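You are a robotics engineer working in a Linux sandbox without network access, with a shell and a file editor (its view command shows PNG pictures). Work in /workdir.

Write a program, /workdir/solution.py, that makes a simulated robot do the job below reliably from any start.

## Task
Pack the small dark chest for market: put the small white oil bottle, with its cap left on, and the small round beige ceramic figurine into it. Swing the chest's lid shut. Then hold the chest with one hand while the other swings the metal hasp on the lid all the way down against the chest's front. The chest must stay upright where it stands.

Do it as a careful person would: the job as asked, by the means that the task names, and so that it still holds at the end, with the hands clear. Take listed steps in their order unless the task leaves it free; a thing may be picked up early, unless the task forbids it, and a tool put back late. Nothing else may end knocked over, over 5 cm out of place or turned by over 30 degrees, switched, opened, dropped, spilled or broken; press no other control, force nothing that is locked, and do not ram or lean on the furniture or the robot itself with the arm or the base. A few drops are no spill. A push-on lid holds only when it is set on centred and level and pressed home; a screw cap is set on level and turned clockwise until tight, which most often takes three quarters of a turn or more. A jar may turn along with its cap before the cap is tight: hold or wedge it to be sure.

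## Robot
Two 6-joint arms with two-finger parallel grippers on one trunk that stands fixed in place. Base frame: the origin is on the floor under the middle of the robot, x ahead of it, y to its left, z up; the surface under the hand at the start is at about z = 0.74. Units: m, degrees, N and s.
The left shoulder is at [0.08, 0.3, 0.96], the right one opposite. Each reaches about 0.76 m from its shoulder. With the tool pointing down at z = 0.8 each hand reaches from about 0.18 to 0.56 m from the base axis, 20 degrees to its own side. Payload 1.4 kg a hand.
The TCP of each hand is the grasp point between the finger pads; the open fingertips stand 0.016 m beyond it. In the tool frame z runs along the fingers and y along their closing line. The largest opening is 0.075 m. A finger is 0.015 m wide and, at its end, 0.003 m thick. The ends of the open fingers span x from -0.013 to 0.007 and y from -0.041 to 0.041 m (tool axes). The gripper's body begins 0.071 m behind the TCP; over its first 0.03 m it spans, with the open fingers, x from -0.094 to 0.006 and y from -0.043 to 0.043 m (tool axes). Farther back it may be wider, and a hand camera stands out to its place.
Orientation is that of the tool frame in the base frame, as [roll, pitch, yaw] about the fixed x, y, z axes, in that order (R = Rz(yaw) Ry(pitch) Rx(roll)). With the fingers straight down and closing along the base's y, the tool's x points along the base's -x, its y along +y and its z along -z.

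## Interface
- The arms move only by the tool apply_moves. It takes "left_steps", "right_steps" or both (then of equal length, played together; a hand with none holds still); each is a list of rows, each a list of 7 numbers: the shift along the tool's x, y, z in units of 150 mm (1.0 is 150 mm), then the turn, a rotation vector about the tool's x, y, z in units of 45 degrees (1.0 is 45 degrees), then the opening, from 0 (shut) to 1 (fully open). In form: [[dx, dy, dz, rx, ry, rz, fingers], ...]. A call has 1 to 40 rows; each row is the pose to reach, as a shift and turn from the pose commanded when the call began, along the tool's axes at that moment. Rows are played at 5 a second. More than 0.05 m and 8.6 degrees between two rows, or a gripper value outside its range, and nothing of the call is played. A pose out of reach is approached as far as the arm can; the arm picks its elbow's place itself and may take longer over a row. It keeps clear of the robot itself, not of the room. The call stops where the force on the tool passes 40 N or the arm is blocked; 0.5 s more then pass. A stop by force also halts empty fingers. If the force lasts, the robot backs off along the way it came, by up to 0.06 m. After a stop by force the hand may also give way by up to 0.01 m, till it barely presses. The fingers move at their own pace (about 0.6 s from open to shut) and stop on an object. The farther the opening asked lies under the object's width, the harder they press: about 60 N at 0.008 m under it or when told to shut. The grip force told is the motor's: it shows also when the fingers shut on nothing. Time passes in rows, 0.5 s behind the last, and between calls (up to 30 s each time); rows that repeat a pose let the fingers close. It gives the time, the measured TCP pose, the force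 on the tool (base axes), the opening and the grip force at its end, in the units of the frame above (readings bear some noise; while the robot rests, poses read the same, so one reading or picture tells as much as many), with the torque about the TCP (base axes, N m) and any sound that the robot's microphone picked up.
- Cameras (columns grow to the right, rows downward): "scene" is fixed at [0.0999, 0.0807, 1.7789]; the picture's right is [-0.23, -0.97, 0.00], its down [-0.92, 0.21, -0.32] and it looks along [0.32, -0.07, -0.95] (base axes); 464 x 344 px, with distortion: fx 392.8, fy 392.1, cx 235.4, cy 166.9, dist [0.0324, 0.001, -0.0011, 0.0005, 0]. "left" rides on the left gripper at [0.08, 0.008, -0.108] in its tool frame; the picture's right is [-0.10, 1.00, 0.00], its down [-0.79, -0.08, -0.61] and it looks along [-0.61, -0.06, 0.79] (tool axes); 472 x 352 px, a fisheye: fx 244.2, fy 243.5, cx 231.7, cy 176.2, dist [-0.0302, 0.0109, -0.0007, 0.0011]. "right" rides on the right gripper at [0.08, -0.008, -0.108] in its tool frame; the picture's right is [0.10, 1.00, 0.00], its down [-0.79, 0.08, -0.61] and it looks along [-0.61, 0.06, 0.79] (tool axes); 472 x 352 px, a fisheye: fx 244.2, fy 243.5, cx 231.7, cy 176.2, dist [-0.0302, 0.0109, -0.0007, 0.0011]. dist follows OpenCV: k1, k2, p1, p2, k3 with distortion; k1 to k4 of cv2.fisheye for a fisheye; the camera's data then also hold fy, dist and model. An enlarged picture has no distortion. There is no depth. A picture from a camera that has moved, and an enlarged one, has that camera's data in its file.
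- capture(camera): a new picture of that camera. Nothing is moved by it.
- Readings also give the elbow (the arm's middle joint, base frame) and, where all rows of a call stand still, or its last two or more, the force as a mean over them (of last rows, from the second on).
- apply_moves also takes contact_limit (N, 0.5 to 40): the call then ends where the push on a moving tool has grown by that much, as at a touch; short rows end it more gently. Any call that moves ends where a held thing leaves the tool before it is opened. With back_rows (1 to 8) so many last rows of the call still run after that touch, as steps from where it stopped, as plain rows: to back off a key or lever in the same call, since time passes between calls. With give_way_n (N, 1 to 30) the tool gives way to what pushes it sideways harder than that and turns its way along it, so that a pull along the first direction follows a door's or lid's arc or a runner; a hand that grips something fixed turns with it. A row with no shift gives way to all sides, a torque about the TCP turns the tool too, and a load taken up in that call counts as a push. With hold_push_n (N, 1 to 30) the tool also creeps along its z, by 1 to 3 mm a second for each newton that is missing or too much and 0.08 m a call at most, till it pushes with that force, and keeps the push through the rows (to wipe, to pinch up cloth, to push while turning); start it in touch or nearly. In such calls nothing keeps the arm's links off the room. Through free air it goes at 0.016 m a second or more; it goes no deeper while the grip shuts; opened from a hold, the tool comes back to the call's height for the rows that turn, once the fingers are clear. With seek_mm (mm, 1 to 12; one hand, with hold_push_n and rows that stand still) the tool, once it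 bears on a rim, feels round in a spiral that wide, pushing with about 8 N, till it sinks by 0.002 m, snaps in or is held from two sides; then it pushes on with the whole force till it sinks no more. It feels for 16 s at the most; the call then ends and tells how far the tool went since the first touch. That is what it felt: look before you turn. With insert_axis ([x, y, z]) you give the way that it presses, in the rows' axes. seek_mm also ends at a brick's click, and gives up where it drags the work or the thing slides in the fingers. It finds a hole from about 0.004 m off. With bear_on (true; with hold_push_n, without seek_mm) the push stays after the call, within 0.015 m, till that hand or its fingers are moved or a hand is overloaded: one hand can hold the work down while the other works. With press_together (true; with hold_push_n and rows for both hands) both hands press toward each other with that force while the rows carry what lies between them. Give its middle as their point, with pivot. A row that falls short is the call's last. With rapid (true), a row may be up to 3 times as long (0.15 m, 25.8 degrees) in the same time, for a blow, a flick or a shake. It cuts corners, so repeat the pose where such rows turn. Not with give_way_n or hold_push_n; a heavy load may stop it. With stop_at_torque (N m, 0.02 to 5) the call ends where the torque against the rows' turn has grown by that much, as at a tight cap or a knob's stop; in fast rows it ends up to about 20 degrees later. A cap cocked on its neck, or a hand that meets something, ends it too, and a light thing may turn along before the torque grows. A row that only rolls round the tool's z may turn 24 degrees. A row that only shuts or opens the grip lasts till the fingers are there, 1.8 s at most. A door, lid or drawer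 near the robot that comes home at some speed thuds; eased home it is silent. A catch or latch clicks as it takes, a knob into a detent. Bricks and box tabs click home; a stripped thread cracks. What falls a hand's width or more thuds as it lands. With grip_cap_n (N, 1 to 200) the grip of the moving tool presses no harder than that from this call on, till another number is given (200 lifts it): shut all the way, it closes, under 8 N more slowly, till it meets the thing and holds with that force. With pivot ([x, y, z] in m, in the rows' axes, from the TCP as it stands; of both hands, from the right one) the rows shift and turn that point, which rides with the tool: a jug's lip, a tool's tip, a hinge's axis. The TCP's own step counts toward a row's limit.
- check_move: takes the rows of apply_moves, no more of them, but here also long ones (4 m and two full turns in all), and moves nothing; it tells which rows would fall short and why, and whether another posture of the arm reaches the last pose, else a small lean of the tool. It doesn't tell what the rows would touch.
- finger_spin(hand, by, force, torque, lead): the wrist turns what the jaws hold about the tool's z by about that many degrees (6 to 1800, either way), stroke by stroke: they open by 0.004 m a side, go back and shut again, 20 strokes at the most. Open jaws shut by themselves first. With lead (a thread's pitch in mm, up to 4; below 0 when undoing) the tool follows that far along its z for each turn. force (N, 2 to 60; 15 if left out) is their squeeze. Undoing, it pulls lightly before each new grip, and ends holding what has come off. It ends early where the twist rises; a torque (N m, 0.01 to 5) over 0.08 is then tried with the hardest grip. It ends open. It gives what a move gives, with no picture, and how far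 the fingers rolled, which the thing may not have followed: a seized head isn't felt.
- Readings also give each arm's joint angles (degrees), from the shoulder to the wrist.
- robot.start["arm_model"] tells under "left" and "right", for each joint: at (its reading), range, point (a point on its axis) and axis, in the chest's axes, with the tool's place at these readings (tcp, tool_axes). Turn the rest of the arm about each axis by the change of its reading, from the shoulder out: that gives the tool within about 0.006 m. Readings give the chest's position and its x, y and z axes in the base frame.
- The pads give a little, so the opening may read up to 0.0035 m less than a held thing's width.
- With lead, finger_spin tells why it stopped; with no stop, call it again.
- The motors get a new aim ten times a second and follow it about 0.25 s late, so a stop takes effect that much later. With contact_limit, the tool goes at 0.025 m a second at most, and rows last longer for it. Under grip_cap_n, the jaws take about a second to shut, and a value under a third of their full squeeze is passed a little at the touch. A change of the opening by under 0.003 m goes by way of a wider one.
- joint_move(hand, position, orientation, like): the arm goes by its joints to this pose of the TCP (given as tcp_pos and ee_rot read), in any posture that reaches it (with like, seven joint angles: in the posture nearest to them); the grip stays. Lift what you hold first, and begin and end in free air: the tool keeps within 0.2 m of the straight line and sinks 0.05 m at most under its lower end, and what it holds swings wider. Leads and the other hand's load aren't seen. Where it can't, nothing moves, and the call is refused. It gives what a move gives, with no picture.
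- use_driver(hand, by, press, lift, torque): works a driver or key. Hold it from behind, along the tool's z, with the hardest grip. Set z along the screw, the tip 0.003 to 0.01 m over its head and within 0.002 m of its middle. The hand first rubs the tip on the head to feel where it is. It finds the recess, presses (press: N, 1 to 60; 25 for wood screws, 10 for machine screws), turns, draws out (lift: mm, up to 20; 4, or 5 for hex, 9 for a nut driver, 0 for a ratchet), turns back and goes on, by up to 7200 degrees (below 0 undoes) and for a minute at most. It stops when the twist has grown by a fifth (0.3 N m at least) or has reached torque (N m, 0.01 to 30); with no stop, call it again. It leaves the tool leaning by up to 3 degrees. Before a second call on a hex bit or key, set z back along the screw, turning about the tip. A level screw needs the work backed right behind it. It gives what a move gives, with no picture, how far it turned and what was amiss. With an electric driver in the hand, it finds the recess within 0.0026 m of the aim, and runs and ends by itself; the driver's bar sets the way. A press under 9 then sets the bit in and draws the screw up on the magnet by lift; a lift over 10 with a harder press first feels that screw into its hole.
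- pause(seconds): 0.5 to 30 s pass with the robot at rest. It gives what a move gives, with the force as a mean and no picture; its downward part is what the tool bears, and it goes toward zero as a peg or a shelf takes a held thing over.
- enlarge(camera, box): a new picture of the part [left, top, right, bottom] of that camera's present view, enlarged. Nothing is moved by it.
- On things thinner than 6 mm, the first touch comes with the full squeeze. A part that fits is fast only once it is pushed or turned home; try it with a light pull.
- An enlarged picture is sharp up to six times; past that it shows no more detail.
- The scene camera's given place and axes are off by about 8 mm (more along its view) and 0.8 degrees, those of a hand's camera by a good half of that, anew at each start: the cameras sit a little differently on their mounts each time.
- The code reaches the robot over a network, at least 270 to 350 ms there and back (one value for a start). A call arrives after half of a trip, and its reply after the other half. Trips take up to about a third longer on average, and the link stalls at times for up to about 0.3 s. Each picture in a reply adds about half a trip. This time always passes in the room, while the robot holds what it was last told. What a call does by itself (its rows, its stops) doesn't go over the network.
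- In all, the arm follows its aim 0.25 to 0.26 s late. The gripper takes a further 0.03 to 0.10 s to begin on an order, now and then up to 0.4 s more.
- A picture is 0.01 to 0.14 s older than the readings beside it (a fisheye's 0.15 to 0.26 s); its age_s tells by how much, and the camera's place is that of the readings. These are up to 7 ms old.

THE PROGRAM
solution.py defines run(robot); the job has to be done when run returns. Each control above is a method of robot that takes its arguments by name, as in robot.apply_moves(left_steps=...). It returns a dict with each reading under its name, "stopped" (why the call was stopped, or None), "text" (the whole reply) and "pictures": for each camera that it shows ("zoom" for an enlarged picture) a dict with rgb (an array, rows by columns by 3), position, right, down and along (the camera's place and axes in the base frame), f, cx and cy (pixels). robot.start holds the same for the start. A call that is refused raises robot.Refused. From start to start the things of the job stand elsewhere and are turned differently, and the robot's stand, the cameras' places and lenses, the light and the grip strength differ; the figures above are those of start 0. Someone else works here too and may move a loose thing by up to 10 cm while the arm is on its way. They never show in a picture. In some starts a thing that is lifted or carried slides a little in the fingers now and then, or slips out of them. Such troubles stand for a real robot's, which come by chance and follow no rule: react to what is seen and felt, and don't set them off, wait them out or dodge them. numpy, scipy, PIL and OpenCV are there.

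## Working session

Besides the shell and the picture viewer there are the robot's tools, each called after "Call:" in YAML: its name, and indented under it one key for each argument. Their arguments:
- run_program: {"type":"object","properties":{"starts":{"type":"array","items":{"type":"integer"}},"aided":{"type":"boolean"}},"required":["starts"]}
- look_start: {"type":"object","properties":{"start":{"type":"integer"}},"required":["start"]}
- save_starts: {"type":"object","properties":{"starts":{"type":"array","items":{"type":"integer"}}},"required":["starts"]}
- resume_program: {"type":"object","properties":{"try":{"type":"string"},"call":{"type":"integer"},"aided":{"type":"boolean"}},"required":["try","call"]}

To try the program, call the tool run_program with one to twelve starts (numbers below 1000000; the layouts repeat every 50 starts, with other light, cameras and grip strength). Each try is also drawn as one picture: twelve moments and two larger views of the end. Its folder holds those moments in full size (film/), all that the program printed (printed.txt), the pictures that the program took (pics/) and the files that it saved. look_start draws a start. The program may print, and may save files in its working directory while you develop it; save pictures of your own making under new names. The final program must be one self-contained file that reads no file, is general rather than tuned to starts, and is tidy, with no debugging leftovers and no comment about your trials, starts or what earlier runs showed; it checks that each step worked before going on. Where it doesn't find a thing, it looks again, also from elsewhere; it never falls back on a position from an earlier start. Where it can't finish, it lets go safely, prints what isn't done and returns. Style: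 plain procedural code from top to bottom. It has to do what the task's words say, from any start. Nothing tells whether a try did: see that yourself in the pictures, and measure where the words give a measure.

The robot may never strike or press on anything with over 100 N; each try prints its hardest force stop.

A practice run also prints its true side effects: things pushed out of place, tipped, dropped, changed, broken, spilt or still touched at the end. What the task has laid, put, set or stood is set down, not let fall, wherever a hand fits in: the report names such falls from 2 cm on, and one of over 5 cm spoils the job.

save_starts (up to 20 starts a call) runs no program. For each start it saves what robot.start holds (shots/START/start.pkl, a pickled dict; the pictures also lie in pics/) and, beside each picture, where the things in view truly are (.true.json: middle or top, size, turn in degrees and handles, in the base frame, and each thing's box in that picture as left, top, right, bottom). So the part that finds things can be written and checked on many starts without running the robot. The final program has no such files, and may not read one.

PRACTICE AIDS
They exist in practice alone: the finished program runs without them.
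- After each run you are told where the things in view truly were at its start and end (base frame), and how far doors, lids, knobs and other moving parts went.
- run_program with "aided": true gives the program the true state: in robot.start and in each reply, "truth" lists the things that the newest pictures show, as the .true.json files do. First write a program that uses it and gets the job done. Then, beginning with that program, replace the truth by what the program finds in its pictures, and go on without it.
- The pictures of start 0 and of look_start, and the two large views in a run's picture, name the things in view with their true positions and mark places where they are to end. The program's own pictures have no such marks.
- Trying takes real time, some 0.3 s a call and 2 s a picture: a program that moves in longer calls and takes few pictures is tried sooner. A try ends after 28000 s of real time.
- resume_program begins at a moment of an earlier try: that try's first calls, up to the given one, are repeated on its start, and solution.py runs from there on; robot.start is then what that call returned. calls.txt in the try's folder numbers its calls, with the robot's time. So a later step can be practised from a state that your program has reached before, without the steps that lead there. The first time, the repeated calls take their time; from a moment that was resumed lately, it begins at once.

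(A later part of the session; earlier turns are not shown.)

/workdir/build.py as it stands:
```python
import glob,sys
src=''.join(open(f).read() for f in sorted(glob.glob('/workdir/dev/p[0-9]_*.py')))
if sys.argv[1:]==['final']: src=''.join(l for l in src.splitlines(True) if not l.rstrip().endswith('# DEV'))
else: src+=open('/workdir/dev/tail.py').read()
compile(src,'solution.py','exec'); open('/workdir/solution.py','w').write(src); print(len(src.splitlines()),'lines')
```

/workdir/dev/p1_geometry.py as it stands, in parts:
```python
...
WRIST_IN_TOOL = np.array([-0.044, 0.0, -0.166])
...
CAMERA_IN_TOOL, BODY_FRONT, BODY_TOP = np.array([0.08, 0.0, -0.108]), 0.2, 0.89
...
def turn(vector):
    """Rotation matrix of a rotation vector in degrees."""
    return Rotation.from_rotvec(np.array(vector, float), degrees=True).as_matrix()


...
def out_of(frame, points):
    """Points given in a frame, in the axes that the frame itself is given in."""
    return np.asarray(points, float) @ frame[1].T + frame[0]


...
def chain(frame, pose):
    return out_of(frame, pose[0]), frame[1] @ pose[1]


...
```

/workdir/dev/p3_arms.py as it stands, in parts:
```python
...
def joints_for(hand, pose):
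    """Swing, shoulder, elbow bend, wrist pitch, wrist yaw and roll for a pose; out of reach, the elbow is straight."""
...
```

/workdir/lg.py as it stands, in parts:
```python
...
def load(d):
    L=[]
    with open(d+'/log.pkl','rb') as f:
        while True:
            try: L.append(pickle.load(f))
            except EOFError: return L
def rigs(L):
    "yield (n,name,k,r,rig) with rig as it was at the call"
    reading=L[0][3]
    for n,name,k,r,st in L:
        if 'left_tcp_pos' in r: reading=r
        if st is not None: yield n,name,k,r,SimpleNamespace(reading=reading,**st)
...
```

```bash
cd /workdir/dev; cat p5_plan.py p6_job.py; cat tail.py; cat build.py
```

```text
# ---------------------------------------------------------------- choosing grips and places

def overlap(rig, points, margin, apart_from):
    """How far sets of points (in the chest's frame) would have to rise to clear the table, the open chest and the other thing.

    Whatever stands there is taken as wider by the margin.
    """
    x, y, z = np.moveaxis(points, -1, 0)
    beside = abs(y) < WIDTH + margin
    hollow = (abs(x) < DEPTH - WALL - margin) & (abs(y) < WIDTH - WALL - margin)
    height = np.where(hollow, FLOOR, RIM * (beside & (abs(x) < DEPTH + margin)))
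    lid = RIM + (x - DEPTH + margin) / np.tan(np.radians(LID_OPEN - 90))
    lid = np.minimum(lid, np.where(abs(y) < HASP_HALF_WIDTH + margin, 0.285, 0.237))
    height = np.where(beside & (x > DEPTH - margin) & (x < 0.115 + margin), lid, height)
    for thing, pose in rig.seen.values():
        if thing is not apart_from:
            pose = seen_from(rig.chest, pose)
            radii, levels = np.vstack(thing.rings).T
            for level in np.linspace(0.015, thing.height, 6):
                centre, radius = out_of(pose, [0, 0, level]), np.interp(level - 0.007, levels, radii)
                near = np.hypot(x - centre[0], y - centre[1]) < radius + margin
                height = np.where(near, np.maximum(height, centre[2] + radius * np.hypot(*pose[1][:2, 2])), height)
    return (height - z).max(-1)


def hand_points(opening):
    camera = [(x, y, z) for x in (0.065, 0.1) for y in (-0.025, 0.025) for z in (-0.095, -0.135)]
    return np.vstack([finger_points(opening, 1), finger_points(opening, -1), palm_points(), camera])


def plan_release(rig, hand, thing, held, opening):
    """The tool's pose in which a thing held like this comes nearest to standing on the chest's floor, with a cost."""
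    body = out_of(held, np.vstack(thing_parts(thing))[::2])
    points = np.vstack([hand_points(opening + RELEASE), body])
    upright = turn(turn_between(aim(0, 30) @ held[1][:, 2], UP)) @ aim(0, 30)
    shifts = np.array([(x, y, 0) for x in np.arange(-0.016, 0.009, 0.004) for y in np.arange(-0.004, 0.009, 0.004)])
    best = np.inf, None
    for heading in (0, -5, 5, -10, 10, *range(20, 91, 14), *range(-20, -91, -14)):
        for lean in (0, -4, 4, -8, 8, -12, 12):
            axes = yaw(heading) @ turn([0, -lean, 0]) @ upright
            middle = axes @ out_of(held, [0, 0, thing.height / 2])
            position = np.array([*thing.spot - middle[:2], FLOOR - (body @ axes.T)[:, 2].min()])
            cost = 0.0006 * abs(lean) + strain(rig, hand, chain(rig.chest, (position + 0.01 * UP, axes)))
            if cost < best[0]:
                placed = out_of((position, axes), points) + shifts[:, None]
                falls = [np.maximum(overlap(rig, placed, margin, thing), 0) for margin in (0.0025, 0.006)]
                costs = cost + 0.7 * falls[0] + 0.3 * falls[1] + 0.3 * np.linalg.norm(shifts, axis=1)
                choice = costs.argmin()
                if costs[choice] < best[0]:
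                    best = costs[choice], chain(rig.chest, (position + shifts[choice] + falls[0][choice] * UP, axes))
    return best


def grip_on(thing, place, heading, tilt):
    axes = aim(heading, tilt)
    return out_of(place, [0, 0, thing.grip_height]) - axes @ PADS, axes


def plan_grip(rig, thing, place, hands):
    """The hand and the pose with which the thing is best picked up, given how it has to go into the chest."""
    points = hand_points(thing.grip_width + CLEARANCE)
    options = []
    for hand in hands:
        outward = heading_of(place[0] - ARM_BASE * [1, SIDE[hand], 1])
        for tilt in range(25, 56, 5):
            release_cost, _ = plan_release(rig, hand, thing, seen_from(grip_on(thing, place, 0, tilt), place), thing.grip_width)
            for swing in range(-75, 76, 15):
                grip = grip_on(thing, place, outward + swing, tilt)
                placed = into(rig.chest, out_of(grip, points))
                crowding = sum(cost * (overlap(rig, placed, margin, thing) > 0) for margin, cost in ((0.004, 0.5), (0.012, 0.02), (0.025, 0.005)))
                options.append((release_cost + strain(rig, hand, grip) + crowding + 0.00005 * abs(swing), hand, grip))
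    cost, hand, grip = min(options, key=lambda option: option[0])
    note('plan grip', thing.name, hand, cost, joints_for(hand, grip), heading_of(grip[1][:, 2]), np.degrees(np.arccos(-grip[1][2, 2])))  # DEV
    if cost > 0.5:
        raise Setback(f"no hand can get at the {thing.name}")
    return hand, grip


def easiest(rig, hand, path_for, headings, tilts):
    """Of the paths for these headings (turned towards the other arm) and tilts, the one that suits the arm best; earlier ones are preferred."""
    options = []
    for rank, heading in enumerate(headings):
        for order, tilt in enumerate(tilts):
            path = [chain(rig.chest, pose) for pose in path_for(SIDE[hand], aim(-SIDE[hand] * heading, tilt))]
            options.append((max(strain(rig, hand, pose) for pose in path) + 0.004 * (rank + order), path))
    return min(options, key=lambda option: option[0])


def pushing_lid(side, axes):
    """A fingertip on the back of the lid, beside the hasp, pushes it over."""
    points = [out_of(lid_frame(angle), [-0.075, 0.05 * side, 0.043]) for angle in LID_ANGLES]
    points[0] = points[0] + [0.02, 0, 0]
    return [(point - axes @ [0, 0, 0.01], axes) for point in points]


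def lowering_lid(side, axes):
    """Shut fingers, laid flat under the raised hasp, go ahead of the pushed lid, take its weight and let it down."""
    axes = axes @ yaw(-90 * side)
    angles = [*np.minimum(LID_ANGLES - 9, 70), *range(40, -11, -5)]
    points = [out_of(hasp_frame(angle, HASP_OPEN), [0.002, 0, -0.038]) for angle in angles]
    return [(point - axes @ [-0.017, -0.005 * side, 0.004], axes) for point in points + [points[-1] + [0, 0.06 * side, 0]]]


def holding_chest(side, axes):
    """Open fingers over the chest's top back corner: one lies against the back wall, the other on the lid."""
    axes = min((axes @ yaw(roll) for roll in range(-90, 91, 2)), key=lambda rolled: abs(rolled[:, 0] @ unit(np.array([-0.048, 0, 0.059]))))
    fingers = sorted((finger_points(FULL_OPENING, finger) @ axes.T for finger in (1, -1)), key=lambda points: points[:, 2].mean())
    position = np.array([DEPTH, side * (WIDTH - 0.025), RIM]) - fingers[0][np.argmin(side * fingers[0][:, 1])]
    along, above = np.array(LID_SECTION).T
    for _ in range(2):
        lower, upper = (points[abs(points[:, 1]) < WIDTH] for points in (fingers[0] + position, fingers[1] + position))
        position[0] += DEPTH - lower[:, 0].min()
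        position[2] += (RIM + 0.001 + np.interp(DEPTH - upper[:, 0], along, above) - upper[:, 2]).max()
    return [(position + shift, axes) for shift in ([0.025, 0.06 * side, 0.025], [0.02, 0, 0.02], [-0.002, 0, 0], [-0.003, 0, -0.015])]


def swinging_hasp(side, axes):
    """A fingertip comes down on the hasp from above and leads it most of the way round its pivot."""
    points = [out_of(hasp_frame(0, angle), [-0.003, 0, -0.036]) for angle in range(125, 19, -15)]
    return [(point - axes @ TIP, axes) for point in [points[0] + [0, 0, 0.035]] + points]


def pressing_hasp(side, axes):
    """The finger's slanted edge pushes the hasp's lip straight at the chest's front."""
    lip = out_of(hasp_frame(0, 0), [-HASP_LIP, 0, -HASP_LENGTH])
    return [(lip + shift - axes @ [-0.014, 0, 0.007], axes) for shift in ([-0.045, 0, 0.02], [-0.04, 0, 0], [0.003, 0, 0])]


def plan_closing(rig, front, back):
    """The cost and the paths for shutting the lid and the hasp with one hand in front of the chest and the other at its back."""
    plans = {"push": easiest(rig, back, pushing_lid, (65, 75, 55, 45), (70, 80, 60, 90, 50)),
             "hold": easiest(rig, back, holding_chest, (70, 80, 60, 50, 40), (80, 90, 70, 60)),
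             "lower": easiest(rig, front, lowering_lid, (48, 56, 40, 64), (85, 77, 70)),
             "swing": easiest(rig, front, swinging_hasp, (35, 25, 45, 55, 65), (50, 60, 70, 40)),
             "press": easiest(rig, front, pressing_hasp, (35, 25, 45, 55, 65), (55, 62, 70, 50))}
    return SimpleNamespace(cost=sum(cost for cost, _ in plans.values()), front=front, back=back,
                           costs={name: round(float(cost), 3) for name, (cost, _) in plans.items()},  # DEV
                           **{name: path for name, (_, path) in plans.items()})


# ---------------------------------------------------------------- the job

def get_ready(rig):
    """Clear the scene camera's view, find the chest and learn how the hands' cameras sit."""
    move(rig, {hand: [shifted(true_pose(rig, hand), (TABLE + 0.2 - true_pose(rig, hand)[0][2]) * UP), rest_pose(hand)] for hand in SIDE})
    find_chest(rig)
    for hand in SIDE:
        calibrate(rig, hand)


def pick_up(rig, thing, place):
    hand, grip = plan_grip(rig, thing, place, SIDE)
    rig.opening[hand] = thing.grip_width + CLEARANCE
    move(rig, {hand: route(rig, hand, within_reach(rig, hand, shifted(grip, 0.09 * UP)), 0.2)})
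    sight_chest(rig, hand)
    place = sight_thing(rig, hand, thing, [place], 0.035, 0.008, (2, 2, 8))
    if place is None:
        raise Setback(f"the {thing.name} is no longer where it was seen")
    place = place[0], np.eye(3)
    rig.seen[thing.name] = thing, place
    _, grip = plan_grip(rig, thing, place, [hand])
    for height in (0.035, 0.0):
        go(rig, hand, [shifted(grip, height * UP)], CARRY)
        seen = sight_thing(rig, hand, thing, [place], 0.015, 0.006, 2)
        if seen is None:
            raise Setback(f"the {thing.name} is no longer where it was seen")
        grip, place = shifted(grip, out_of(seen, [0, 0, thing.grip_height]) - out_of(place, [0, 0, thing.grip_height])), seen
    go(rig, hand, [grip], SLOW, 0.002)
    held = seen_from(true_pose(rig, hand), place)
    width = set_fingers(rig, hand, 0.0, grip_cap_n=GRIP_FORCE)
    note('gripped', width, held[0] * 1000, held[1][:, 2])  # DEV
    if abs(width - thing.grip_width) > 0.009:
        set_fingers(rig, hand, thing.grip_width + CLEARANCE)
        raise Setback(f"the fingers closed to {1000 * width:.0f} mm, which does not fit the {thing.name}")
    rig.load = SimpleNamespace(hand=hand, thing=thing, pose=shifted(held, [0, -out_of(held, [0, 0, thing.grip_height])[1], 0]))
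    rig.lifted.add(thing.name)
    move(rig, {hand: [shifted(grip, 0.03 * UP)]}, SLOW)
    check_load(rig)


def check_load(rig):
    """Make sure that the fingers still hold their thing, and see how it now sits in them."""
    load = rig.load
    if rig.reading[load.hand + "_opening"] < 0.004:
        rig.load = None
        raise Setback(f"the {load.thing.name} has slipped out of the fingers")
    tool = true_pose(rig, load.hand)
    seen = sight_thing(rig, load.hand, load.thing, [chain(tool, load.pose)], 0.008, 0.006, 2.5)
    if seen is not None:
        note('held', (seen_from(tool, seen)[0] - load.pose[0]) * 1000, seen_from(tool, seen)[1][:, 2], rig.reading[load.hand + "_opening"])  # DEV
        load.pose = seen_from(tool, seen)


def put_in(rig):
    hand, thing = rig.load.hand, rig.load.thing
    width = rig.reading[hand + "_opening"]
    _, release = plan_release(rig, hand, thing, rig.load.pose, width)
    base = chain(release, rig.load.pose)[0][2] - TABLE
    above = shifted(release, (RIM + 0.03 - base) * UP)
    move(rig, {hand: route(rig, hand, above, above[0][2] - TABLE)}, CARRY)
    must_sight_chest(rig, hand)
    check_load(rig)
    _, release = plan_release(rig, hand, thing, rig.load.pose, width)
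    note('release', into(rig.chest, chain(release, rig.load.pose)[0]) * 1000, heading_of(release[1][:, 2]), np.degrees(np.arccos(-release[1][2, 2])))  # DEV
    for height in (RIM + 0.015 - base, 0.07, 0.03, 0.012):
        go(rig, hand, [shifted(release, height * UP)], 0.01, 0.003)
        sight_chest(rig, hand)
    go(rig, hand, [release], SLOW, 0.003)
    sight_chest(rig, hand)  # DEV
    set_fingers(rig, hand, rig.reading[hand + "_opening"] + RELEASE)
    rig.seen[thing.name], rig.load = (thing, chain(release, rig.load.pose)), None
    move(rig, {hand: [shifted(release, 0.1 * UP)]}, 0.01)
    sight_chest(rig, hand)  # DEV
    rest(rig, hand)


def pack(rig, thing):
    if rig.load is None:
        find_chest(rig)
        place = find_thing(rig, thing)
        if is_inside(rig, place):
            return
        pick_up(rig, thing, place)
    put_in(rig)
    find_chest(rig)
    if not is_inside(rig, find_thing(rig, thing)):
        raise Setback(f"the {thing.name} is not in the chest")
    look_for(rig, "scene", thing)  # DEV


def choose_roles(rig):
    plan = min((plan_closing(rig, *hands) for hands in (("right", "left"), ("left", "right"))), key=lambda plan: plan.cost)
    note('roles', plan.front, plan.costs)  # DEV
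    return plan


def along_chest(rig, pose, shift):
    return shifted(pose, rig.chest[1] @ shift)


def shut_lid(rig):
    find_chest(rig)
    if rig.lid == 0:
        return
    plan = choose_roles(rig)
    front, back = plan.front, plan.back
    for hand, first, shifts in ((back, plan.push[0], ([0.01, 0.1 * SIDE[back], 0.02], [0.01, 0.04 * SIDE[back], 0.0])),
                                (front, plan.lower[0], ([-0.06, 0.03 * SIDE[front], 0.0],))):
        rig.opening[hand] = 0.0
        for shift in shifts:
            staging = within_reach(rig, hand, along_chest(rig, first, shift))
            move(rig, {hand: route(rig, hand, staging, 0.2) if shift is shifts[0] else [staging]})
            must_sight_chest(rig, hand)
        go(rig, hand, [first], CARRY)
    move(rig, {back: plan.push[1:], front: plan.lower[1:len(plan.push)]}, SLOW)
    move(rig, {back: [along_chest(rig, plan.push[-1], [0.02, 0.1 * SIDE[back], 0.02])]})
    move(rig, {front: plan.lower[len(plan.push):-5]}, SLOW)
    move(rig, {front: plan.lower[-5:-2]}, CREEP)
    move(rig, {front: plan.lower[-2:]}, CARRY)
    for hand in SIDE:
        rest(rig, hand)
    find_chest(rig)
    if rig.lid:
        raise Setback("the lid is still open")


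def swing_hasp(rig):
    find_chest(rig)
    if hasp_angle(rig) < HASP_DOWN:
        return
    rig.opening = dict.fromkeys(SIDE, 0.0)
    plan = choose_roles(rig)
    front, back = plan.front, plan.back
    rig.opening[back] = FULL_OPENING
    move(rig, {back: route(rig, back, plan.hold[0], 0.22)})
    must_sight_chest(rig, back)
    go(rig, back, plan.hold[1:2], CARRY)
    sight_chest(rig, back)
    move(rig, {front: route(rig, front, within_reach(rig, front, along_chest(rig, plan.swing[0], [-0.03, 0, 0])), 0.22)})
    must_sight_chest(rig, front)
    go(rig, front, plan.swing[:1], CARRY)
    sight_chest(rig, front)
    go(rig, back, plan.hold[2:3], SLOW)
    move(rig, {back: plan.hold[3:]}, SLOW)
    note('hold', (true_pose(rig, back)[0] - plan.hold[3][0]) * 1000)  # DEV
    move(rig, {front: plan.swing[1:]}, SLOW)
    go(rig, front, plan.press[:2], CARRY)
    sight_chest(rig, front)
    go(rig, front, plan.press[1:2], SLOW, 0.002)
    move(rig, {front: plan.press[2:]}, 0.004)
    note('press', (true_pose(rig, front)[0] - plan.press[2][0]) * 1000)  # DEV
    move(rig, {front: plan.press[1:2]}, CARRY)
    sight_chest(rig, front)  # DEV
    move(rig, {back: plan.hold[1::-1]}, CARRY)
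    for hand in SIDE:
        rest(rig, hand)
    find_chest(rig)
    if hasp_angle(rig) >= HASP_DOWN:
        raise Setback("the hasp still stands off the chest's front")


def back_off(rig):
    """After a setback, take the hands up and out of the way; one that carries something stays high near the chest."""
    for hand in SIDE:
        tool = true_pose(rig, hand)
        if rig.load and rig.load.hand == hand:
            move(rig, {hand: [within_reach(rig, hand, shifted(tool, (TABLE + 0.25 - tool[0][2]) * UP))]}, CARRY)
        elif rig.chest is not None:
            if tool[1][2, 2] > -0.6 and strain(rig, hand, chain(tool, (-0.04 * UP, np.eye(3)))) < 0.5:
                move(rig, {hand: [chain(tool, (-0.04 * UP, np.eye(3)))]}, CARRY)
            rest(rig, hand)


def run(robot):
    robot = watched(robot)  # DEV
    rig = SimpleNamespace(robot=robot, reading=robot.start, chest=None, lid=LID_OPEN, seen={}, lifted=set(), load=None,
                          command={hand: read_pose(robot.start, hand) for hand in SIDE},
                          opening={hand: FULL_OPENING for hand in SIDE},
                          drift={hand: (np.zeros(3), np.eye(3)) for hand in SIDE},
                          mount={camera: (np.zeros(3), np.eye(3)) for camera in (*SIDE, "scene")})
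    robot.rig = rig  # DEV
    steps = [("finding the chest", get_ready, ()), ("packing the bottle", pack, (BOTTLE,)), ("packing the figurine", pack, (FIGURINE,)),
             ("shutting the lid", shut_lid, ()), ("swinging the hasp down", swing_hasp, ())]
    for number, (name, step, arguments) in enumerate(steps):
        note('=====', name)  # DEV
        for attempt in range(3):
            try:
                if attempt:
                    back_off(rig)
                step(rig, *arguments)
                break
            except (Setback, robot.Refused) as setback:
                print(f"{name}: {setback}")
                note('!!!!!', name, str(setback))  # DEV
        else:
            print("Not done:", ", ".join(name for name, _, _ in steps[number:]))
            return
    print("Done.")


import pickle, time
DEV = SimpleNamespace(n=0, shown=0, log=[], state=None, t=0.0)
def fmt(a):
    if isinstance(a, (tuple, list)): return '(' + ' '.join(fmt(x) for x in a) + ')'
    if isinstance(a, np.ndarray): return '[' + ' '.join(('%.1f' if abs(a).max() > 2 else '%.3f') % x for x in a.ravel()) + ']'
    if isinstance(a, (float, np.floating)): return '%.3g' % a
    return str(a)
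def note(*a):
    open('notes.txt', 'a').write('%d t%.0f ' % (DEV.n, DEV.t) + ' '.join(fmt(x) for x in a) + '\n')
def show(pic, outline, pose, hidden):
    im = (255 * (pic['rgb'] / 255.) ** .65).astype('uint8')
    if hidden is not None: im[hidden, 0] = np.minimum(255, im[hidden, 0].astype(int) + 30)
    if pose is not None:
        for p in draw_outline(pic, outline, pose, hidden)[1]: cv2.circle(im, tuple(np.round(p * 8).astype(int)), 7, (0, 255, 0), -1, cv2.LINE_AA, 3)
    cv2.putText(im, str(DEV.n), (4, 20), 0, .7, (255, 255, 0), 2)
    cv2.imwrite('v%03d.jpg' % DEV.n, im[..., ::-1])
_sight_thing = sight_thing
def sight_thing(rig, *a, **k):
    pickle.dump((DEV.n + 1, a, k), open('sights.pkl', 'ab'))
    return _sight_thing(rig, *a, **k)
class watched:
    def __init__(s, robot):
        s.rb = robot; s.start = robot.start; s.Refused = robot.Refused; s.rig = None; s.T = {}; s.last = {}
        s.keep('start', {}, robot.start)
    def keep(s, name, k, r):
        state = None if s.rig is None else {a: b for a, b in vars(s.rig).items() if a not in ('robot', 'reading')}
        pickle.dump((DEV.n, name, k, r, state), open('log.pkl', 'ab'))
        DEV.t = r.get('time', DEV.t)
        for l in r.get('text', '').split('\n'):
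            if 'heard' in l or 'out of reach' in l: note('SOUND', l[:250])
        if r.get('stopped'): note('STOP', r['stopped'])
        s.T.update({t['name']: t for t in r.get('truth', [])})
        if 'small dark chest' in s.T:
            c = s.T['small dark chest']; R = yaw(c['yaw'] + 90); C = (np.array([*c['centre'][:2], TABLE]) + R @ [0.006, 0, 0], R)
            now = {'chest': '%s yaw %s tilt %s' % (fmt(C[0] * 1000), c['yaw'] + 90, c['tilt'])}
            for n, key in (('small oil bottle', 'bottle'), ('cream hen figurine', 'fig')):
                if n in s.T: now[key] = '%s tilt %s' % (fmt(into(C, s.T[n]['centre']) * 1000), s.T[n]['tilt'])
            for n in ('chest lid', 'chest hasp'):
                if n in s.T: now[n[6:]] = str(s.T[n]['now'])
            new = {a: b for a, b in now.items() if s.last.get(a) != b}; s.last = now
            if new: note('      TRUTH', *[a + ' ' + b for a, b in new.items()])
    def __getattr__(s, name):
        def call(**k):
            r = getattr(s.rb, name)(**k); DEV.n += 1; s.keep(name, k, r)
            return r
        return callcat: build.py: No such file or directory
```

```bash
cd /workdir; cat sm.sh build.py ed.py lg.py; ./sm.sh 016
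```

```text
#!/bin/bash
# short summary of runs: sm.sh PREFIX [extra regex]
for d in $(ls -d /workdir/runs/$1_start* | sort -V); do echo "## $(basename $d) $(tail -1 $d/printed.txt)"; grep -E "!!!!!|SOUND|STOP|release|hasp [0-9.]+ \[| hold | press ${2:+|$2}" $d/notes.txt | cut -c1-150 | sed 's/ tilt 0//g'; grep 'TRUTH.*chest' $d/notes.txt | sed 's/ bottle.*//;s/TRUTH chest//;s/ tilt 0//;s/ 740.0//;s/ t[0-9]* */:/' | tr '\n' ';' | cut -c1-330; echo; done
import glob,sys
src=''.join(open(f).read() for f in sorted(glob.glob('/workdir/dev/p[0-9]_*.py')))
if sys.argv[1:]==['final']: src=''.join(l for l in src.splitlines(True) if not l.rstrip().endswith('# DEV'))
else: src+=open('/workdir/dev/tail.py').read()
compile(src,'solution.py','exec'); open('/workdir/solution.py','w').write(src); print(len(src.splitlines()),'lines')
def sub(f,a,b):
    f='/workdir/dev/'+f if '/' not in f else f
    s=open(f).read(); assert s.count(a)==1,(f,a,s.count(a)); open(f,'w').write(s.replace(a,b))
from v1 import *
def load(d):
    L=[]
    with open(d+'/log.pkl','rb') as f:
        while True:
            try: L.append(pickle.load(f))
            except EOFError: return L
def rigs(L):
    "yield (n,name,k,r,rig) with rig as it was at the call"
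    reading=L[0][3]
    for n,name,k,r,st in L:
        if 'left_tcp_pos' in r: reading=r
        if st is not None: yield n,name,k,r,SimpleNamespace(reading=reading,**st)
def ht(C,R): z=C[1].T@R[:,2]; return '%4.0f/%3.0f'%(heading_of(z),np.degrees(np.arccos(-z[2])))
if __name__=='__main__':
    L=load(sys.argv[1]); a,b=int(sys.argv[2]),int(sys.argv[3])
    for n,name,k,r,rig in rigs(L):
        if a<=n<=b and name=='apply_moves':
            for h in SIDE:
                if h+'_steps' in k:
                    P=true_pose(rig,h); print(n,h,len(k[h+'_steps']),'t',r['time'],(into(rig.chest,P[0])*1000).round(1),ht(rig.chest,P[1]),'F',r[h+'_wrist_force'],'o',r[h+'_opening'],joints_for(h,read_pose(r,h)).round())
                    if len(sys.argv)>4:
                        for row in k[h+'_steps']:
                            Q=chain(rig.command[h],(np.array(row[:3])*.15,turn(np.array(row[3:6])*45))); print('     ',(into(rig.chest,Q[0]+rig.drift[h][0])*1000).round(1),ht(rig.chest,Q[1]@rig.drift[h][1]))
## 016_start1 Done.
26 t69 release [4.0 -31.0 7.0] -88.5 26.3
70 t179 release [-2.0 16.0 18.1] -2.28 30.2
114 t285 hasp 116 [2.9 3.0 3.8 4.0 4.2 4.0 4.4 4.6 4.6 4.3 2.5 2.5] 7.24
126 t316 hold [4.7 -1.6 15.4]
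132 t330 press [-4.7 0.5 -0.1]
139 t349 hasp 0 [7.6 7.6 7.6 5.8 7.0 7.3 7.1 5.9 4.2 3.6 3.3 5.1] 5.67
0:[429.0 129.8] yaw -2.0;40:[422.0 129.8] yaw -2.0;41:[421.0 129.8] yaw -2.0;107:[421.0 130.8] yaw -2.0;

## 016_start2 Not done: packing the figurine, shutting the lid, swinging the hasp down
22 t52 release [0.0 -31.0 7.0] 89.9 23.4
54 t138 !!!!! packing the figurine the figurine is no longer where it was seen
70 t190 STOP stopped in row 8 (left hand): the held thing left the tool; the commanded pose is now the measured one
70 t190 !!!!! packing the figurine a move ended early: stopped in row 8 (left hand): the held thing left the tool; the commanded pose is now the measu
73 t200 !!!!! packing the figurine the figurine has slipped out of the fingers
0:[411.0 -50.0] yaw 0.0;

## 016_start5 Done.
20 t51 release [0.0 -31.0 10.6] 86 24
64 t171 release [6.2 16.0 12.8] -6.85 39.1
108 t277 hasp 117 [2.5 2.7 3.0 3.0 3.2 2.8 2.3 1.9 2.1 2.4 2.6 2.1] 6.97
118 t305 hold [4.9 -0.1 14.8]
124 t320 press [-5.1 0.3 -2.8]
131 t338 hasp 3 [7.5 7.6 7.6 7.4 4.6 4.3 4.5 4.8 4.5 5.5 5.3 4.4] 3.25
0:[495.0 -15.7] yaw -7.0;102:[495.0 -16.7] yaw -7.0;119:[495.0 -15.7] yaw -7.0;

## 016_start6 Not done: packing the bottle, packing the figurine, shutting the lid, swinging the hasp down
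14 t43 SOUND right hand out of reach, approached as far as the arm can: row 9 (row 9: the arm would meet the robot's body; short by 0.026 m and 3.0 de
14 t43 !!!!! packing the bottle a move ended early: the right hand does not reach that far
19 t58 SOUND right hand out of reach, approached as far as the arm can: row 9 (row 9: the arm would meet the robot's body; short by 0.027 m and 3.0 de
19 t58 !!!!! packing the bottle a move ended early: the right hand does not reach that far
24 t72 SOUND right hand out of reach, approached as far as the arm can: row 8 (row 8: the arm would meet the robot's body; short by 0.003 m and 0.0 de
24 t72 !!!!! packing the bottle a move ended early: the right hand does not reach that far
0:[435.5 34.0] yaw -42.0;
```

```bash
cd /workdir; cut -c1-260 runs/016_start6/notes.txt
```

```text
0 t0       TRUTH chest [435.5 34.0 740.0] yaw -42.0 tilt 0 bottle [42.0 -123.6 41.0] tilt 0 fig [87.5 190.5 37.0] tilt 0 lid 100.0 hasp 120.0
0 t0 ===== finding the chest
2 t3 lids ((100 0.827 159))
3 t3 lids ((100 0.822 158) (90 0.616 121) (80 0.539 106) (70 0.492 95.5) (0 0.531 61.6))
3 t3 scene chest [454.6 14.1 740.0] -42.7 0.822 100
3 t3 mount left [-3.7 2.4 2.3] 0.616
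5 t19 mount left [-3.2 2.4 2.3] 0.8
7 t23 mount left [-3.7 2.5 2.2] 0.566
9 t26 mount left [-3.7 2.6 2.3] 0.898
10 t32 mount right [1.8 -3.2 -1.4] 0.976
10 t32 ===== packing the bottle
11 t32 lids ((100 0.822 158) (90 0.621 122) (80 0.531 104) (70 0.763 101) (0 0.804 92.5))
11 t32 scene chest [454.6 14.1 740.0] -42.7 0.822 100
13 t32 sight bottle scene ([401.1 -103.1 759.9] [-0.010 0.020 1.000]) 0.842 50.5 
13 t32 plan grip bottle right 0.0159 [30.3 16.0 120.1 4.0 -0.2 0.2] 30 40
14 t43 SOUND right hand out of reach, approached as far as the arm can: row 9 (row 9: the arm would meet the robot's body; short by 0.026 m and 3.0 degrees)
14 t43 !!!!! packing the bottle a move ended early: the right hand does not reach that far
16 t46 lids ((100 0.825 158) (90 0.632 124) (80 0.533 104) (70 0.773 102) (0 0.807 93.6))
16 t46 scene chest [454.4 14.0 740.0] -42.7 0.825 100
18 t46 sight bottle scene ([401.2 -104.0 755.9] [-0.008 0.020 1.000]) 0.871 51.4 
18 t46 plan grip bottle right 0.0159 [30.2 15.9 120.1 4.0 -0.2 0.2] 29.9 40
19 t58 SOUND right hand out of reach, approached as far as the arm can: row 9 (row 9: the arm would meet the robot's body; short by 0.027 m and 3.0 degrees)
19 t58 !!!!! packing the bottle a move ended early: the right hand does not reach that far
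21 t62 lids ((100 0.822 158) (90 0.624 122) (80 0.52 102) (70 0.763 101) (0 0.808 92.9))
21 t62 scene chest [454.6 14.1 740.0] -42.7 0.822 100
23 t62 sight bottle scene ([401.5 -103.8 757.4] [-0.013 0.022 1.000]) 0.911 53.7 
23 t62 plan grip bottle right 0.0159 [30.2 15.9 120.1 4.0 -0.2 0.3] 29.9 40
24 t72 SOUND right hand out of reach, approached as far as the arm can: row 8 (row 8: the arm would meet the robot's body; short by 0.003 m and 0.0 degrees)
24 t72 !!!!! packing the bottle a move ended early: the right hand does not reach that far
```

```bash
cd /workdir; python3 lg.py runs/016_start6 14 14 1; python3 - <<'E'
from lg import *
L=load('runs/016_start6')
for n,name,k,r,rig in rigs(L):
    if n==14:
        print(r['text'])
        h='right'
        for row in k[h+'_steps']:
            Q=chain(rig.command[h],(np.array(row[:3])*.15,turn(np.array(row[3:6])*45))); print((Q[0]*1000).round(), (out_of(Q,CAMERA_IN_TOOL)*1000).round(), joints_for(h,Q).round(), (out_of(Q,WRIST_IN_TOOL)*1000).round())
E
cat t13.py; python3 - <<'E'
import pickle
print(str(pickle.load(open('/workdir/body.pkl','rb')))[:600])
E
```

```text
14 right 34 t 43.4 [  -5.7 -550.8  218.6]   21/ 14 F [1.7, -0.7, 0.1] o 0.05 [-86. -41. 121.  94.  13. -39.]
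      [ 189.3 -551.5  220. ]   -2/ 20
      [ 157.1 -550.7  218.2]   -1/ 20
      [ 130.  -550.5  217.9]   -1/ 20
      [ 102.9 -550.3  217.7]   -1/ 20
      [  75.9 -550.1  217.5]   -1/ 20
      [  48.9 -549.8  217.5]    4/ 17
      [  21.9 -549.5  217.5]   10/ 15
      [  -4.7 -549.1  217.6]   22/ 14
      [ -31.2 -548.7  217.7]   35/ 15
      [ -33.  -532.2  216.8]   46/ 10
      [ -33.3 -515.5  215.9]   73/  6
      [ -33.1 -498.8  215. ]  130/  5
      [ -29.8 -481.4  214. ]   10/  2
      [ -27.7 -462.1  215.3]  -29/  6
      [ -27.5 -443.   215.3]  -31/ 11
      [ -27.8 -424.9  215. ]  -10/ 13
      [ -28.2 -407.   214. ]    3/ 16
      [ -28.9 -390.3  211.7]   12/ 19
      [ -29.  -364.3  210.3]   24/ 22
      [ -29.5 -340.   206.1]   33/ 25
      [ -29.6 -313.5  204.7]   42/ 29
      [ -31.5 -286.7  203. ]   50/ 32
      [ -31.2 -256.1  207.3]   55/ 34
      [ -31.3 -229.5  205.9]   59/ 36
      [ -31.3 -202.9  204.6]   62/ 37
      [ -31.4 -176.4  203.3]   66/ 38
      [ -30.3 -150.   202. ]   70/ 39
      [ -29.3 -123.6  200.6]   73/ 40
      [ -12.4 -123.6  200.6]   73/ 40
      [   4.5 -123.6  200.6]   73/ 40
      [  21.4 -123.7  200.6]   73/ 40
      [  38.3 -123.8  200.6]   73/ 40
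      [  36.8 -128.8  164.8]   73/ 39
      [  36.8 -128.8  164.8]   73/ 39
time: 43.4
left_tcp_pos: [0.22, 0.5215, 0.9602]
left_ee_rot: [179.9, 19.7, -135.1]
left_wrist_force: [-1.5, -2.7, -1.7]
left_wrist_torque: [0.03, 0.02, 0.06]
left_opening: 0.0748
left_finger_force: 0.0
left_joint angles: [-54.6, -8.1, 0.0, 116.4, 52.2, 86.8, -9.1]
left_elbow: [0.0499, 0.2874, 1.22]
right_tcp_pos: [0.0768, -0.3868, 0.9586]
right_ee_rot: [173.9, 12.9, 133.0]
right_wrist_force: [1.7, -0.7, 0.1]
right_wrist_torque: [-0.07, 0.03, -0.04]
right_opening: 0.05
right_finger_force: 0.2
right_joint angles: [-85.5, -40.9, 0.0, 134.7, 79.9, 77.2, -38.5]
right_elbow: [0.0495, -0.1466, 1.1596]
right hand out of reach, approached as far as the arm can: row 9 (row 9: the arm would meet the robot's body; short by 0.026 m and 3.0 degrees)
right joints allow a turn about the tool's z of: [30.0, 0.0]
chest position: [-0.0001, 0.0002, 0.9597]
chest axes: [[1.0, 0.0, 0.0], [0.0, 1.0, 0.0], [0.0, 0.0, 1.0]]
[ 220. -520.  960.] [ 140. -440. 1033.] [-55.  -9. 104.  65.   4.  -9.] [ 207. -508. 1131.]
[ 197. -497.  958.] [ 117. -419. 1033.] [-56. -15. 109.  67.   4. -11.] [ 185. -488. 1129.]
[ 177. -479.  958.] [  97. -400. 1033.] [-58. -22. 113.  69.   5. -12.] [ 165. -469. 1129.]
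[ 157. -460.  958.] [  77. -382. 1032.] [-60. -28. 117.  72.   6. -15.] [ 146. -451. 1129.]
[ 137. -442.  958.] [  58. -363. 1032.] [-64. -34. 119.  76.   7. -18.] [ 126. -432. 1129.]
[ 118. -423.  957.] [  39. -349. 1037.] [-68. -37. 120.  82.   8. -22.] [ 109. -422. 1129.]
[  98. -405.  958.] [  21. -334. 1042.] [-74. -39. 121.  87.  10. -28.] [  92. -412. 1129.]
[  79. -386.  958.] [  -0. -320. 1044.] [-85. -41. 121.  93.  13. -38.] [  69. -403. 1128.]
[  60. -368.  958.] [ -21. -306. 1046.] [-98. -41. 122. 100.  15. -52.] [  46. -394. 1127.]
[  69. -355.  957.] [  -6. -301. 1054.] [-82. -43. 123. 100.  10. -38.] [  73. -387. 1126.]
[  80. -342.  956.] [  10. -296. 1061.] [-64. -43. 123. 100.   6. -24.] [  99. -379. 1123.]
[  92. -330.  955.] [  28. -292. 1067.] [-47. -40. 123. 100.   4. -10.] [ 126. -371. 1118.]
[ 106. -319.  954.] [  36. -274. 1059.] [-27. -44. 124.  98.  -0.   6.] [ 138. -340. 1121.]
[ 121. -307.  955.] [  47. -257. 1056.] [ -7. -42. 123.  97.  -6.  22.] [ 154. -311. 1124.]
[ 134. -293.  955.] [  56. -240. 1051.] [ 11. -39. 121.  96. -11.  36.] [ 165. -280. 1124.]
[ 146. -279.  955.] [  58. -231. 1045.] [ 19. -39. 121.  94. -12.  40.] [ 163. -265. 1125.]
[ 158. -266.  954.] [  62. -222. 1037.] [ 26. -38. 121.  91. -14.  44.] [ 163. -250. 1125.]
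[ 169. -253.  952.] [  65. -215. 1029.] [ 32. -38. 122.  87. -17.  47.] [ 162. -237. 1123.]
[ 186. -234.  950.] [  75. -207. 1021.] [ 36. -36. 122.  81. -18.  45.] [ 167. -222. 1121.]
[ 202. -216.  946.] [  85. -200. 1010.] [ 39. -35. 123.  75. -19.  43.] [ 172. -209. 1115.]
[ 220. -196.  945.] [  98. -192. 1001.] [ 41. -33. 123.  67. -19.  40.] [ 179. -197. 1111.]
[ 237. -175.  943.] [ 112. -183.  992.] [ 42. -31. 124.  60. -18.  36.] [ 187. -186. 1107.]
[ 258. -153.  947.] [ 132. -171.  992.] [ 42. -26. 121.  54. -17.  32.] [ 203. -169. 1109.]
[ 276. -133.  946.] [ 151. -162.  987.] [ 43. -21. 119.  49. -15.  27.] [ 218. -154. 1106.]
[ 294. -114.  945.] [ 171. -152.  983.] [ 43. -16. 117.  44. -14.  23.] [ 234. -138. 1104.]
[312. -94. 943.] [ 192. -142.  979.] [ 43. -11. 114.  40. -12.  18.] [ 251. -123. 1101.]
[331. -76. 942.] [ 214. -133.  975.] [ 43.  -6. 111.  37. -10.  14.] [ 268. -109. 1098.]
[349. -57. 941.] [ 236. -123.  971.] [ 42.  -1. 107.  34.  -8.   9.] [ 286.  -94. 1096.]
[362. -68. 941.] [ 249. -134.  971.] [ 39.  -1. 107.  34.  -6.   7.] [ 298. -106. 1096.]
[374. -80. 941.] [ 261. -146.  971.] [ 36.   0. 106.  33.  -4.   5.] [ 310. -117. 1096.]
[386. -91. 941.] [ 273. -157.  971.] [ 33.   1. 106.  33.  -2.   2.] [ 323. -129. 1096.]
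[ 399. -103.  941.] [ 286. -169.  971.] [ 30.   2. 105.  33.   0.  -0.] [ 335. -140. 1096.]
[ 394. -106.  905.] [ 282. -171.  938.] [ 30.   4. 111.  26.   0.  -0.] [ 333. -142. 1061.]
[ 394. -106.  905.] [ 282. -171.  938.] [ 30.   4. 111.  26.   0.  -0.] [ 333. -142. 1061.]
from v1 import *
def mkrig(C):
    return SimpleNamespace(chest=C,lid=100,drift={h:(np.zeros(3),np.eye(3)) for h in SIDE},seen={},load=None)
def ht(C,R): z=C[1].T@R[:,2]; return '%3.0f/%2.0f'%(heading_of(z),np.degrees(np.arccos(-z[2])))
if __name__=='__main__':
 for s in (map(int,sys.argv[1:]) if sys.argv[1:] else range(40)):
    T=truthS(s); C=true_chest(T); rig=mkrig(C); line='%2d %s'%(s,C[0][:2].round(2)); t0=time.time()
    for th,nm in((BOTTLE,'small oil bottle'),(FIGURINE,'cream hen figurine')): rig.seen[th.name]=(th,(np.array([*T[nm]['centre'][:2],TABLE]),np.eye(3)))
    for th in(BOTTLE,FIGURINE):
        P=rig.seen[th.name][1]
        h,g=plan_grip(rig,th,P,SIDE); held=seen_from(g,P); c,rel=plan_release(rig,h,th,held,th.grip_width)
        Q=chain(rel,held); rig.seen[th.name]=(th,Q)
        line+=' | %s %s c%.3f b%2.0f put %s at %s b%2.0f'%(h[0],ht(C,g[1]),NOTES[-1][3],NOTES[-1][4][2],ht(C,rel[1]),(into(C,Q[0])*1000-[0,0,8]).round().astype(int),joints_for(h,rel)[2])
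    A,B=plan_closing(rig,'right','left'),plan_closing(rig,'left','right'); p=min(A,B,key=lambda p:p.cost)
    print(line,'|',p.front[0],'%.3f %.3f'%(A.cost,B.cost),' '.join(ht(C,getattr(p,k)[1][1]) for k in('push','hold','lower','swing','press')),'%.0fs'%(time.time()-t0))
[(array([ 0.312, -0.12 ,  0.8  ]), array([[-0.85286853, -0.17364818,  0.49240388],
       [-0.15038373,  0.98480775,  0.08682409],
       [-0.5       ,  0.        , -0.8660254 ]])), (array([ 0.321, -0.12 ,  0.8  ]), array([[-0.49240388, -0.17364818,  0.85286853],
       [-0.08682409,  0.98480775,  0.15038373],
       [-0.8660254 ,  0.        , -0.5       ]])), (array([ 0.2965, -0.12  ,  0.8   ]), array([[-0.52654078, -0.57357644,  0.62750687],
       [-0.36868783,  0.81915204,  0.43938504],
       [-0.76604444,  0.        , -0.64278761]])), (array([ 0.239, -0.12 ,  0.8  ]), array([[-0.4330127,
```

```bash
cd /workdir; cut -c1-200 runs/016_start1/notes.txt | sed -n 1,400p | grep -vE " go | lids " | cut -c1-170
```

```text
0 t0       TRUTH chest [429.0 129.8 740.0] yaw -2.0 tilt 0 bottle [59.3 -179.8 41.0] tilt 0 fig [59.9 204.4 37.0] tilt 0 lid 100.0 hasp 120.0
0 t0 ===== finding the chest
3 t4 scene chest [429.3 124.8 740.0] -2.34 0.754 100
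3 t4 mount left [-0.3 -1.7 -2.8] 0.819
5 t18 mount left [0.2 -1.5 -2.9] 0.975
6 t22 mount right [-0.8 5.2 -3.6] 1
6 t22 ===== packing the bottle
7 t22 scene chest [429.3 124.7 740.0] -2.37 0.769 100
9 t22 sight bottle scene ([478.3 -57.2 744.8] [0.008 -0.008 1.000]) 0.644 55.3 
9 t22 plan grip bottle left 0.00841 [-41.5 56.2 45.0 54.7 6.7 -14.6] -25.5 25
11 t38 sight chest left [-0.9 -4.6 2.1] [0.2 1.6 -2.5] 0.733 44
12 t38 sight bottle left ([474.2 -60.6 743.9] [0.065 0.008 0.998]) 0.698 68.4 
12 t38 plan grip bottle left 0.00808 [-42.1 55.4 45.5 54.9 6.7 -14.6] -26 25
15 t46 sight bottle left ([475.2 -61.0 744.6] [0.067 0.007 0.998]) 0.694 71.4 
17 t48 sight bottle left ([476.9 -59.3 744.1] [0.067 0.007 0.998]) 0.709 73.7 
21 t57       TRUTH bottle [60.3 -178.8 42.0] tilt 0
21 t57 gripped 0.0229 [34.0 -4.2 73.0] [-0.473 0.041 -0.880]
22 t59       TRUTH bottle [54.2 -176.0 59.0] tilt 1
23 t59 sight bottle left ([472.5 -55.9 764.3] [0.046 0.015 0.999]) 0.711 54 
23 t59 held [2.1 0.3 1.9] [-0.440 0.037 -0.897] 0.0229
24 t69       TRUTH bottle [5.1 -31.6 202.0] tilt 2
25 t69 sight chest left [2.3 -6.3 -2.9] [-0.630 -1.037 0.320] 0.632 53.7
26 t69 sight bottle left ([434.7 89.1 901.2] [-0.018 0.004 1.000]) 0.872 68 
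26 t69 held [0.620 0.515 -0.375] [-0.441 0.034 -0.897] 0.0229
26 t69 release [4.0 -31.0 7.0] -88.5 26.3
27 t73       TRUTH bottle [2.0 -27.7 189.0] tilt 0
28 t73 sight chest left [-0.491 -0.381 -0.112] [-0.045 -0.066 0.363] 0.637 58.6
29 t77       TRUTH bottle [1.9 -26.7 117.0] tilt 1
30 t77 sight chest left [-0.6 6.7 6.2] [-0.4 2.7 -0.5] 0.673 59.9
31 t80       TRUTH bottle [6.0 -28.6 72.0] tilt 3
32 t80 sight chest left [2.7 -2.2 -3.3] [0.1 7.1 0.2] 0.478 39.2
33 t83       TRUTH bottle [11.0 -28.4 57.0] tilt 11
34 t83 sight chest left [4.5 -2.0 -1.1] [0.1 5.9 -0.1] 0.492 37.9
35 t86       TRUTH bottle [13.0 -29.4 50.0] tilt 11
36 t87       TRUTH bottle [13.1 -30.4 50.0] tilt 11
39 t89 sight chest left [4.1 -1.6 0.4] [-0.287 -0.117 -0.373] 0.449 33.7
40 t93       TRUTH chest [422.0 129.8 740.0] yaw -2.0 tilt 0 bottle [11.1 -30.4 49.0] tilt 1 fig [66.9 204.7 37.0] tilt 0
41 t96       TRUTH chest [421.0 129.8 740.0] yaw -2.0 tilt 0 bottle [12.1 -30.4 48.0] tilt 0 fig [67.9 204.7 37.0] tilt 0
42 t96 sight chest left [8.0 8.1 3.6] [0.2 -3.0 0.4] 0.574 58
44 t104 scene chest [421.1 125.0 740.0] -2.61 0.719 100
45 t104 sight bottle scene ([432.1 93.6 747.5] [-0.003 -0.000 1.000]) 0.789 60.7 inside
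47 t104 sight bottle scene ([647.4 323.4 755.4] [-0.042 -0.999 -0.007]) 0.313 34.7 
48 t104 sight bottle scene ([646.0 262.0 757.4] [-0.029 1.000 -0.006]) 0.4 44 
49 t104 sight bottle scene ([691.6 -145.2 742.6] [-0.023 -1.000 -0.005]) 0.332 35.9 
50 t104 sight bottle scene ([376.5 110.3 774.0] [0.145 0.989 0.007]) 0.394 44.1 
51 t104 sight bottle scene ([657.0 440.5 758.1] [1.000 0.012 0.001]) 0.405 36.9 
52 t104 sight bottle scene ([508.5 171.2 755.6] [1.000 -0.020 0.005]) 0.338 36.8 
52 t104 ===== packing the figurine
53 t104 scene chest [421.2 124.2 740.0] -2.76 0.706 100
55 t104 sight figurine scene ([496.9 326.2 744.4] [0.002 0.001 1.000]) 0.884 53 
55 t104 plan grip figurine left 0.0171 [3.4 28.2 104.3 12.5 -0.0 0.0] 3.44 35
57 t148 sight chest left [-12.4 -3.7 -3.3] [6.9 0.1 -0.1] 0.708 79.3
58 t148 sight figurine left ([501.8 326.6 739.1] [0.032 -0.002 0.999]) 0.796 72.5 
58 t148 plan grip figurine left 0.0172 [3.4 31.3 96.8 21.9 0.0 0.0] 3.45 30
60 t158 sight figurine left ([501.0 328.5 739.9] [0.037 0.002 0.999]) 0.695 67.4 
62 t161 sight figurine left ([500.2 328.7 740.5] [0.047 -0.000 0.999]) 0.782 76.7 
65 t168       TRUTH fig [67.9 204.7 38.0] tilt 0
65 t168 gripped 0.0248 [27.1 -0.2 52.9] [-0.538 -0.004 -0.843]
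66 t170       TRUTH fig [59.9 204.4 58.0] tilt 2
67 t170 sight figurine left ([491.7 327.5 761.9] [0.072 0.002 0.997]) 0.861 67.2 
67 t170 held [3.6 -0.1 1.8] [-0.543 -0.004 -0.840] 0.0248
68 t179       TRUTH fig [-3.7 19.1 195.0] tilt 1
69 t179 sight chest left [-4.7 -2.4 -0.4] [0.605 0.222 0.702] 0.768 79.9
70 t179 sight figurine left ([418.2 142.9 900.8] [-0.025 -0.005 1.000]) 0.852 65.6 
70 t179 held [0.274 -0.266 -1.698] [-0.504 0.005 -0.864] 0.0248
70 t179 release [-2.0 16.0 18.1] -2.28 30.2
71 t184       TRUTH fig [-1.6 16.2 184.0] tilt 1
72 t184 sight chest left [-0.341 1.260 -0.234] [-0.454 -0.239 -0.184] 0.82 92.6
73 t187       TRUTH fig [-2.6 18.1 119.0] tilt 2
74 t188       TRUTH fig [-0.6 18.2 119.0] tilt 1
75 t190       TRUTH fig [-1.6 18.2 119.0] tilt 1
76 t191       TRUTH fig [0.4 17.2 123.0] tilt 0
77 t191       TRUTH fig [0.4 17.2 124.0] tilt 0
77 t191 sight chest left [0.804 0.756 -0.666] [0.273 0.390 0.060] 0.821 108
78 t194       TRUTH fig [-2.6 17.1 80.0] tilt 1
79 t196       TRUTH fig [-0.6 17.2 79.0] tilt 0
80 t197       TRUTH fig [-3.7 19.1 80.0] tilt 1
81 t198       TRUTH fig [-0.6 17.2 83.0] tilt 0
82 t198 sight chest left [-0.343 0.832 -0.352] [-0.047 -0.472 0.059] 0.81 115
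83 t201       TRUTH fig [-2.6 18.1 63.0] tilt 1
84 t202       TRUTH fig [1.4 16.3 66.0] tilt 0
85 t202 sight chest left [0.426 0.247 0.580] [-0.030 0.224 0.159] 0.878 124
86 t205       TRUTH fig [-1.6 17.2 50.0] tilt 1
87 t206       TRUTH fig [-0.6 16.2 50.0] tilt 1
88 t206 sight chest left [0.434 0.158 -0.394] [0.061 -0.000 0.019] 0.926 109
89 t209       TRUTH fig [-2.6 16.1 44.0] tilt 0
91 t212 sight chest left [0.039 -0.390 0.756] [-0.067 0.218 -0.121] 0.754 103
93 t218 scene chest [421.2 124.8 740.0] -2.61 0.724 100
94 t218 sight figurine scene ([419.2 141.3 746.3] [0.014 -0.020 1.000]) 0.902 37 inside
95 t218 ===== shutting the lid
96 t218 scene chest [421.2 124.7 740.0] -2.61 0.728 100
96 t218 roles right {'push': 0.002, 'hold': 0.013, 'lower': 0.026, 'swing': 0.015, 'press': 0.019}
98 t232 sight chest left [2.0 1.5 -2.1] [-1.399 0.206 0.686] 0.566 60
100 t235 sight chest left [-0.158 -1.220 0.365] [0.163 0.128 0.030] 0.647 51.1
103 t244 sight chest right [3.4 -7.6 -16.1] [-5.2 -0.7 -0.5] 0.876 197
105 t254       TRUTH lid 43.7
106 t256       TRUTH lid 43.6
107 t261       TRUTH chest [421.0 130.8 740.0] yaw -2.0 tilt 0 bottle [12.1 -31.4 48.0] tilt 0 fig [-2.5 15.1 44.0] tilt 0 lid 6.9
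108 t268       TRUTH bottle [13.1 -30.4 48.0] tilt 0 lid -0.0
112 t285 scene chest [421.8 125.1 740.0] -2.91 0.786 0
112 t285 ===== swinging the hasp down
113 t285 scene chest [421.6 125.3 740.0] -2.85 0.807 0
114 t285 hasp 116 [2.9 3.0 3.8 4.0 4.2 4.0 4.4 4.6 4.6 4.3 2.5 2.5] 7.24
114 t285 roles right {'push': 0.001, 'hold': 0.013, 'lower': 0.02, 'swing': 0.015, 'press': 0.019}
116 t296 sight chest left [-0.404 0.250 -0.114] [0.051 -0.879 1.381] 0.917 33
118 t299 sight chest left [1.461 1.358 -0.413] [-0.382 -0.036 0.000] 0.731 30.7
120 t306 sight chest right [-0.2 -8.5 2.9] [-3.5 2.6 0.7] 0.83 124
123 t310 sight chest right [-2.6 2.7 -1.2] [-0.083 0.492 0.559] 0.751 87.8
125 t314       TRUTH bottle [12.1 -30.4 48.0] tilt 0 fig [-2.6 16.1 44.0] tilt 0
126 t316       TRUTH hasp 119.9
126 t316 hold [4.7 -1.6 15.4]
127 t321       TRUTH hasp 17.5
128 t323       TRUTH hasp 11.7
129 t323 sight chest right [4.1 -1.9 -2.2] [0.764 0.224 -0.155] 0.713 118
132 t330       TRUTH hasp -0.0
132 t330 press [-4.7 0.5 -0.1]
134 t332 sight chest right [1.641 -1.795 -0.774] [-0.051 -0.267 -0.037] 0.706 116
138 t349 scene chest [421.1 125.5 740.0] -2.6 0.801 0
139 t349 hasp 0 [7.6 7.6 7.6 5.8 7.0 7.3 7.1 5.9 4.2 3.6 3.3 5.1] 5.67
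```

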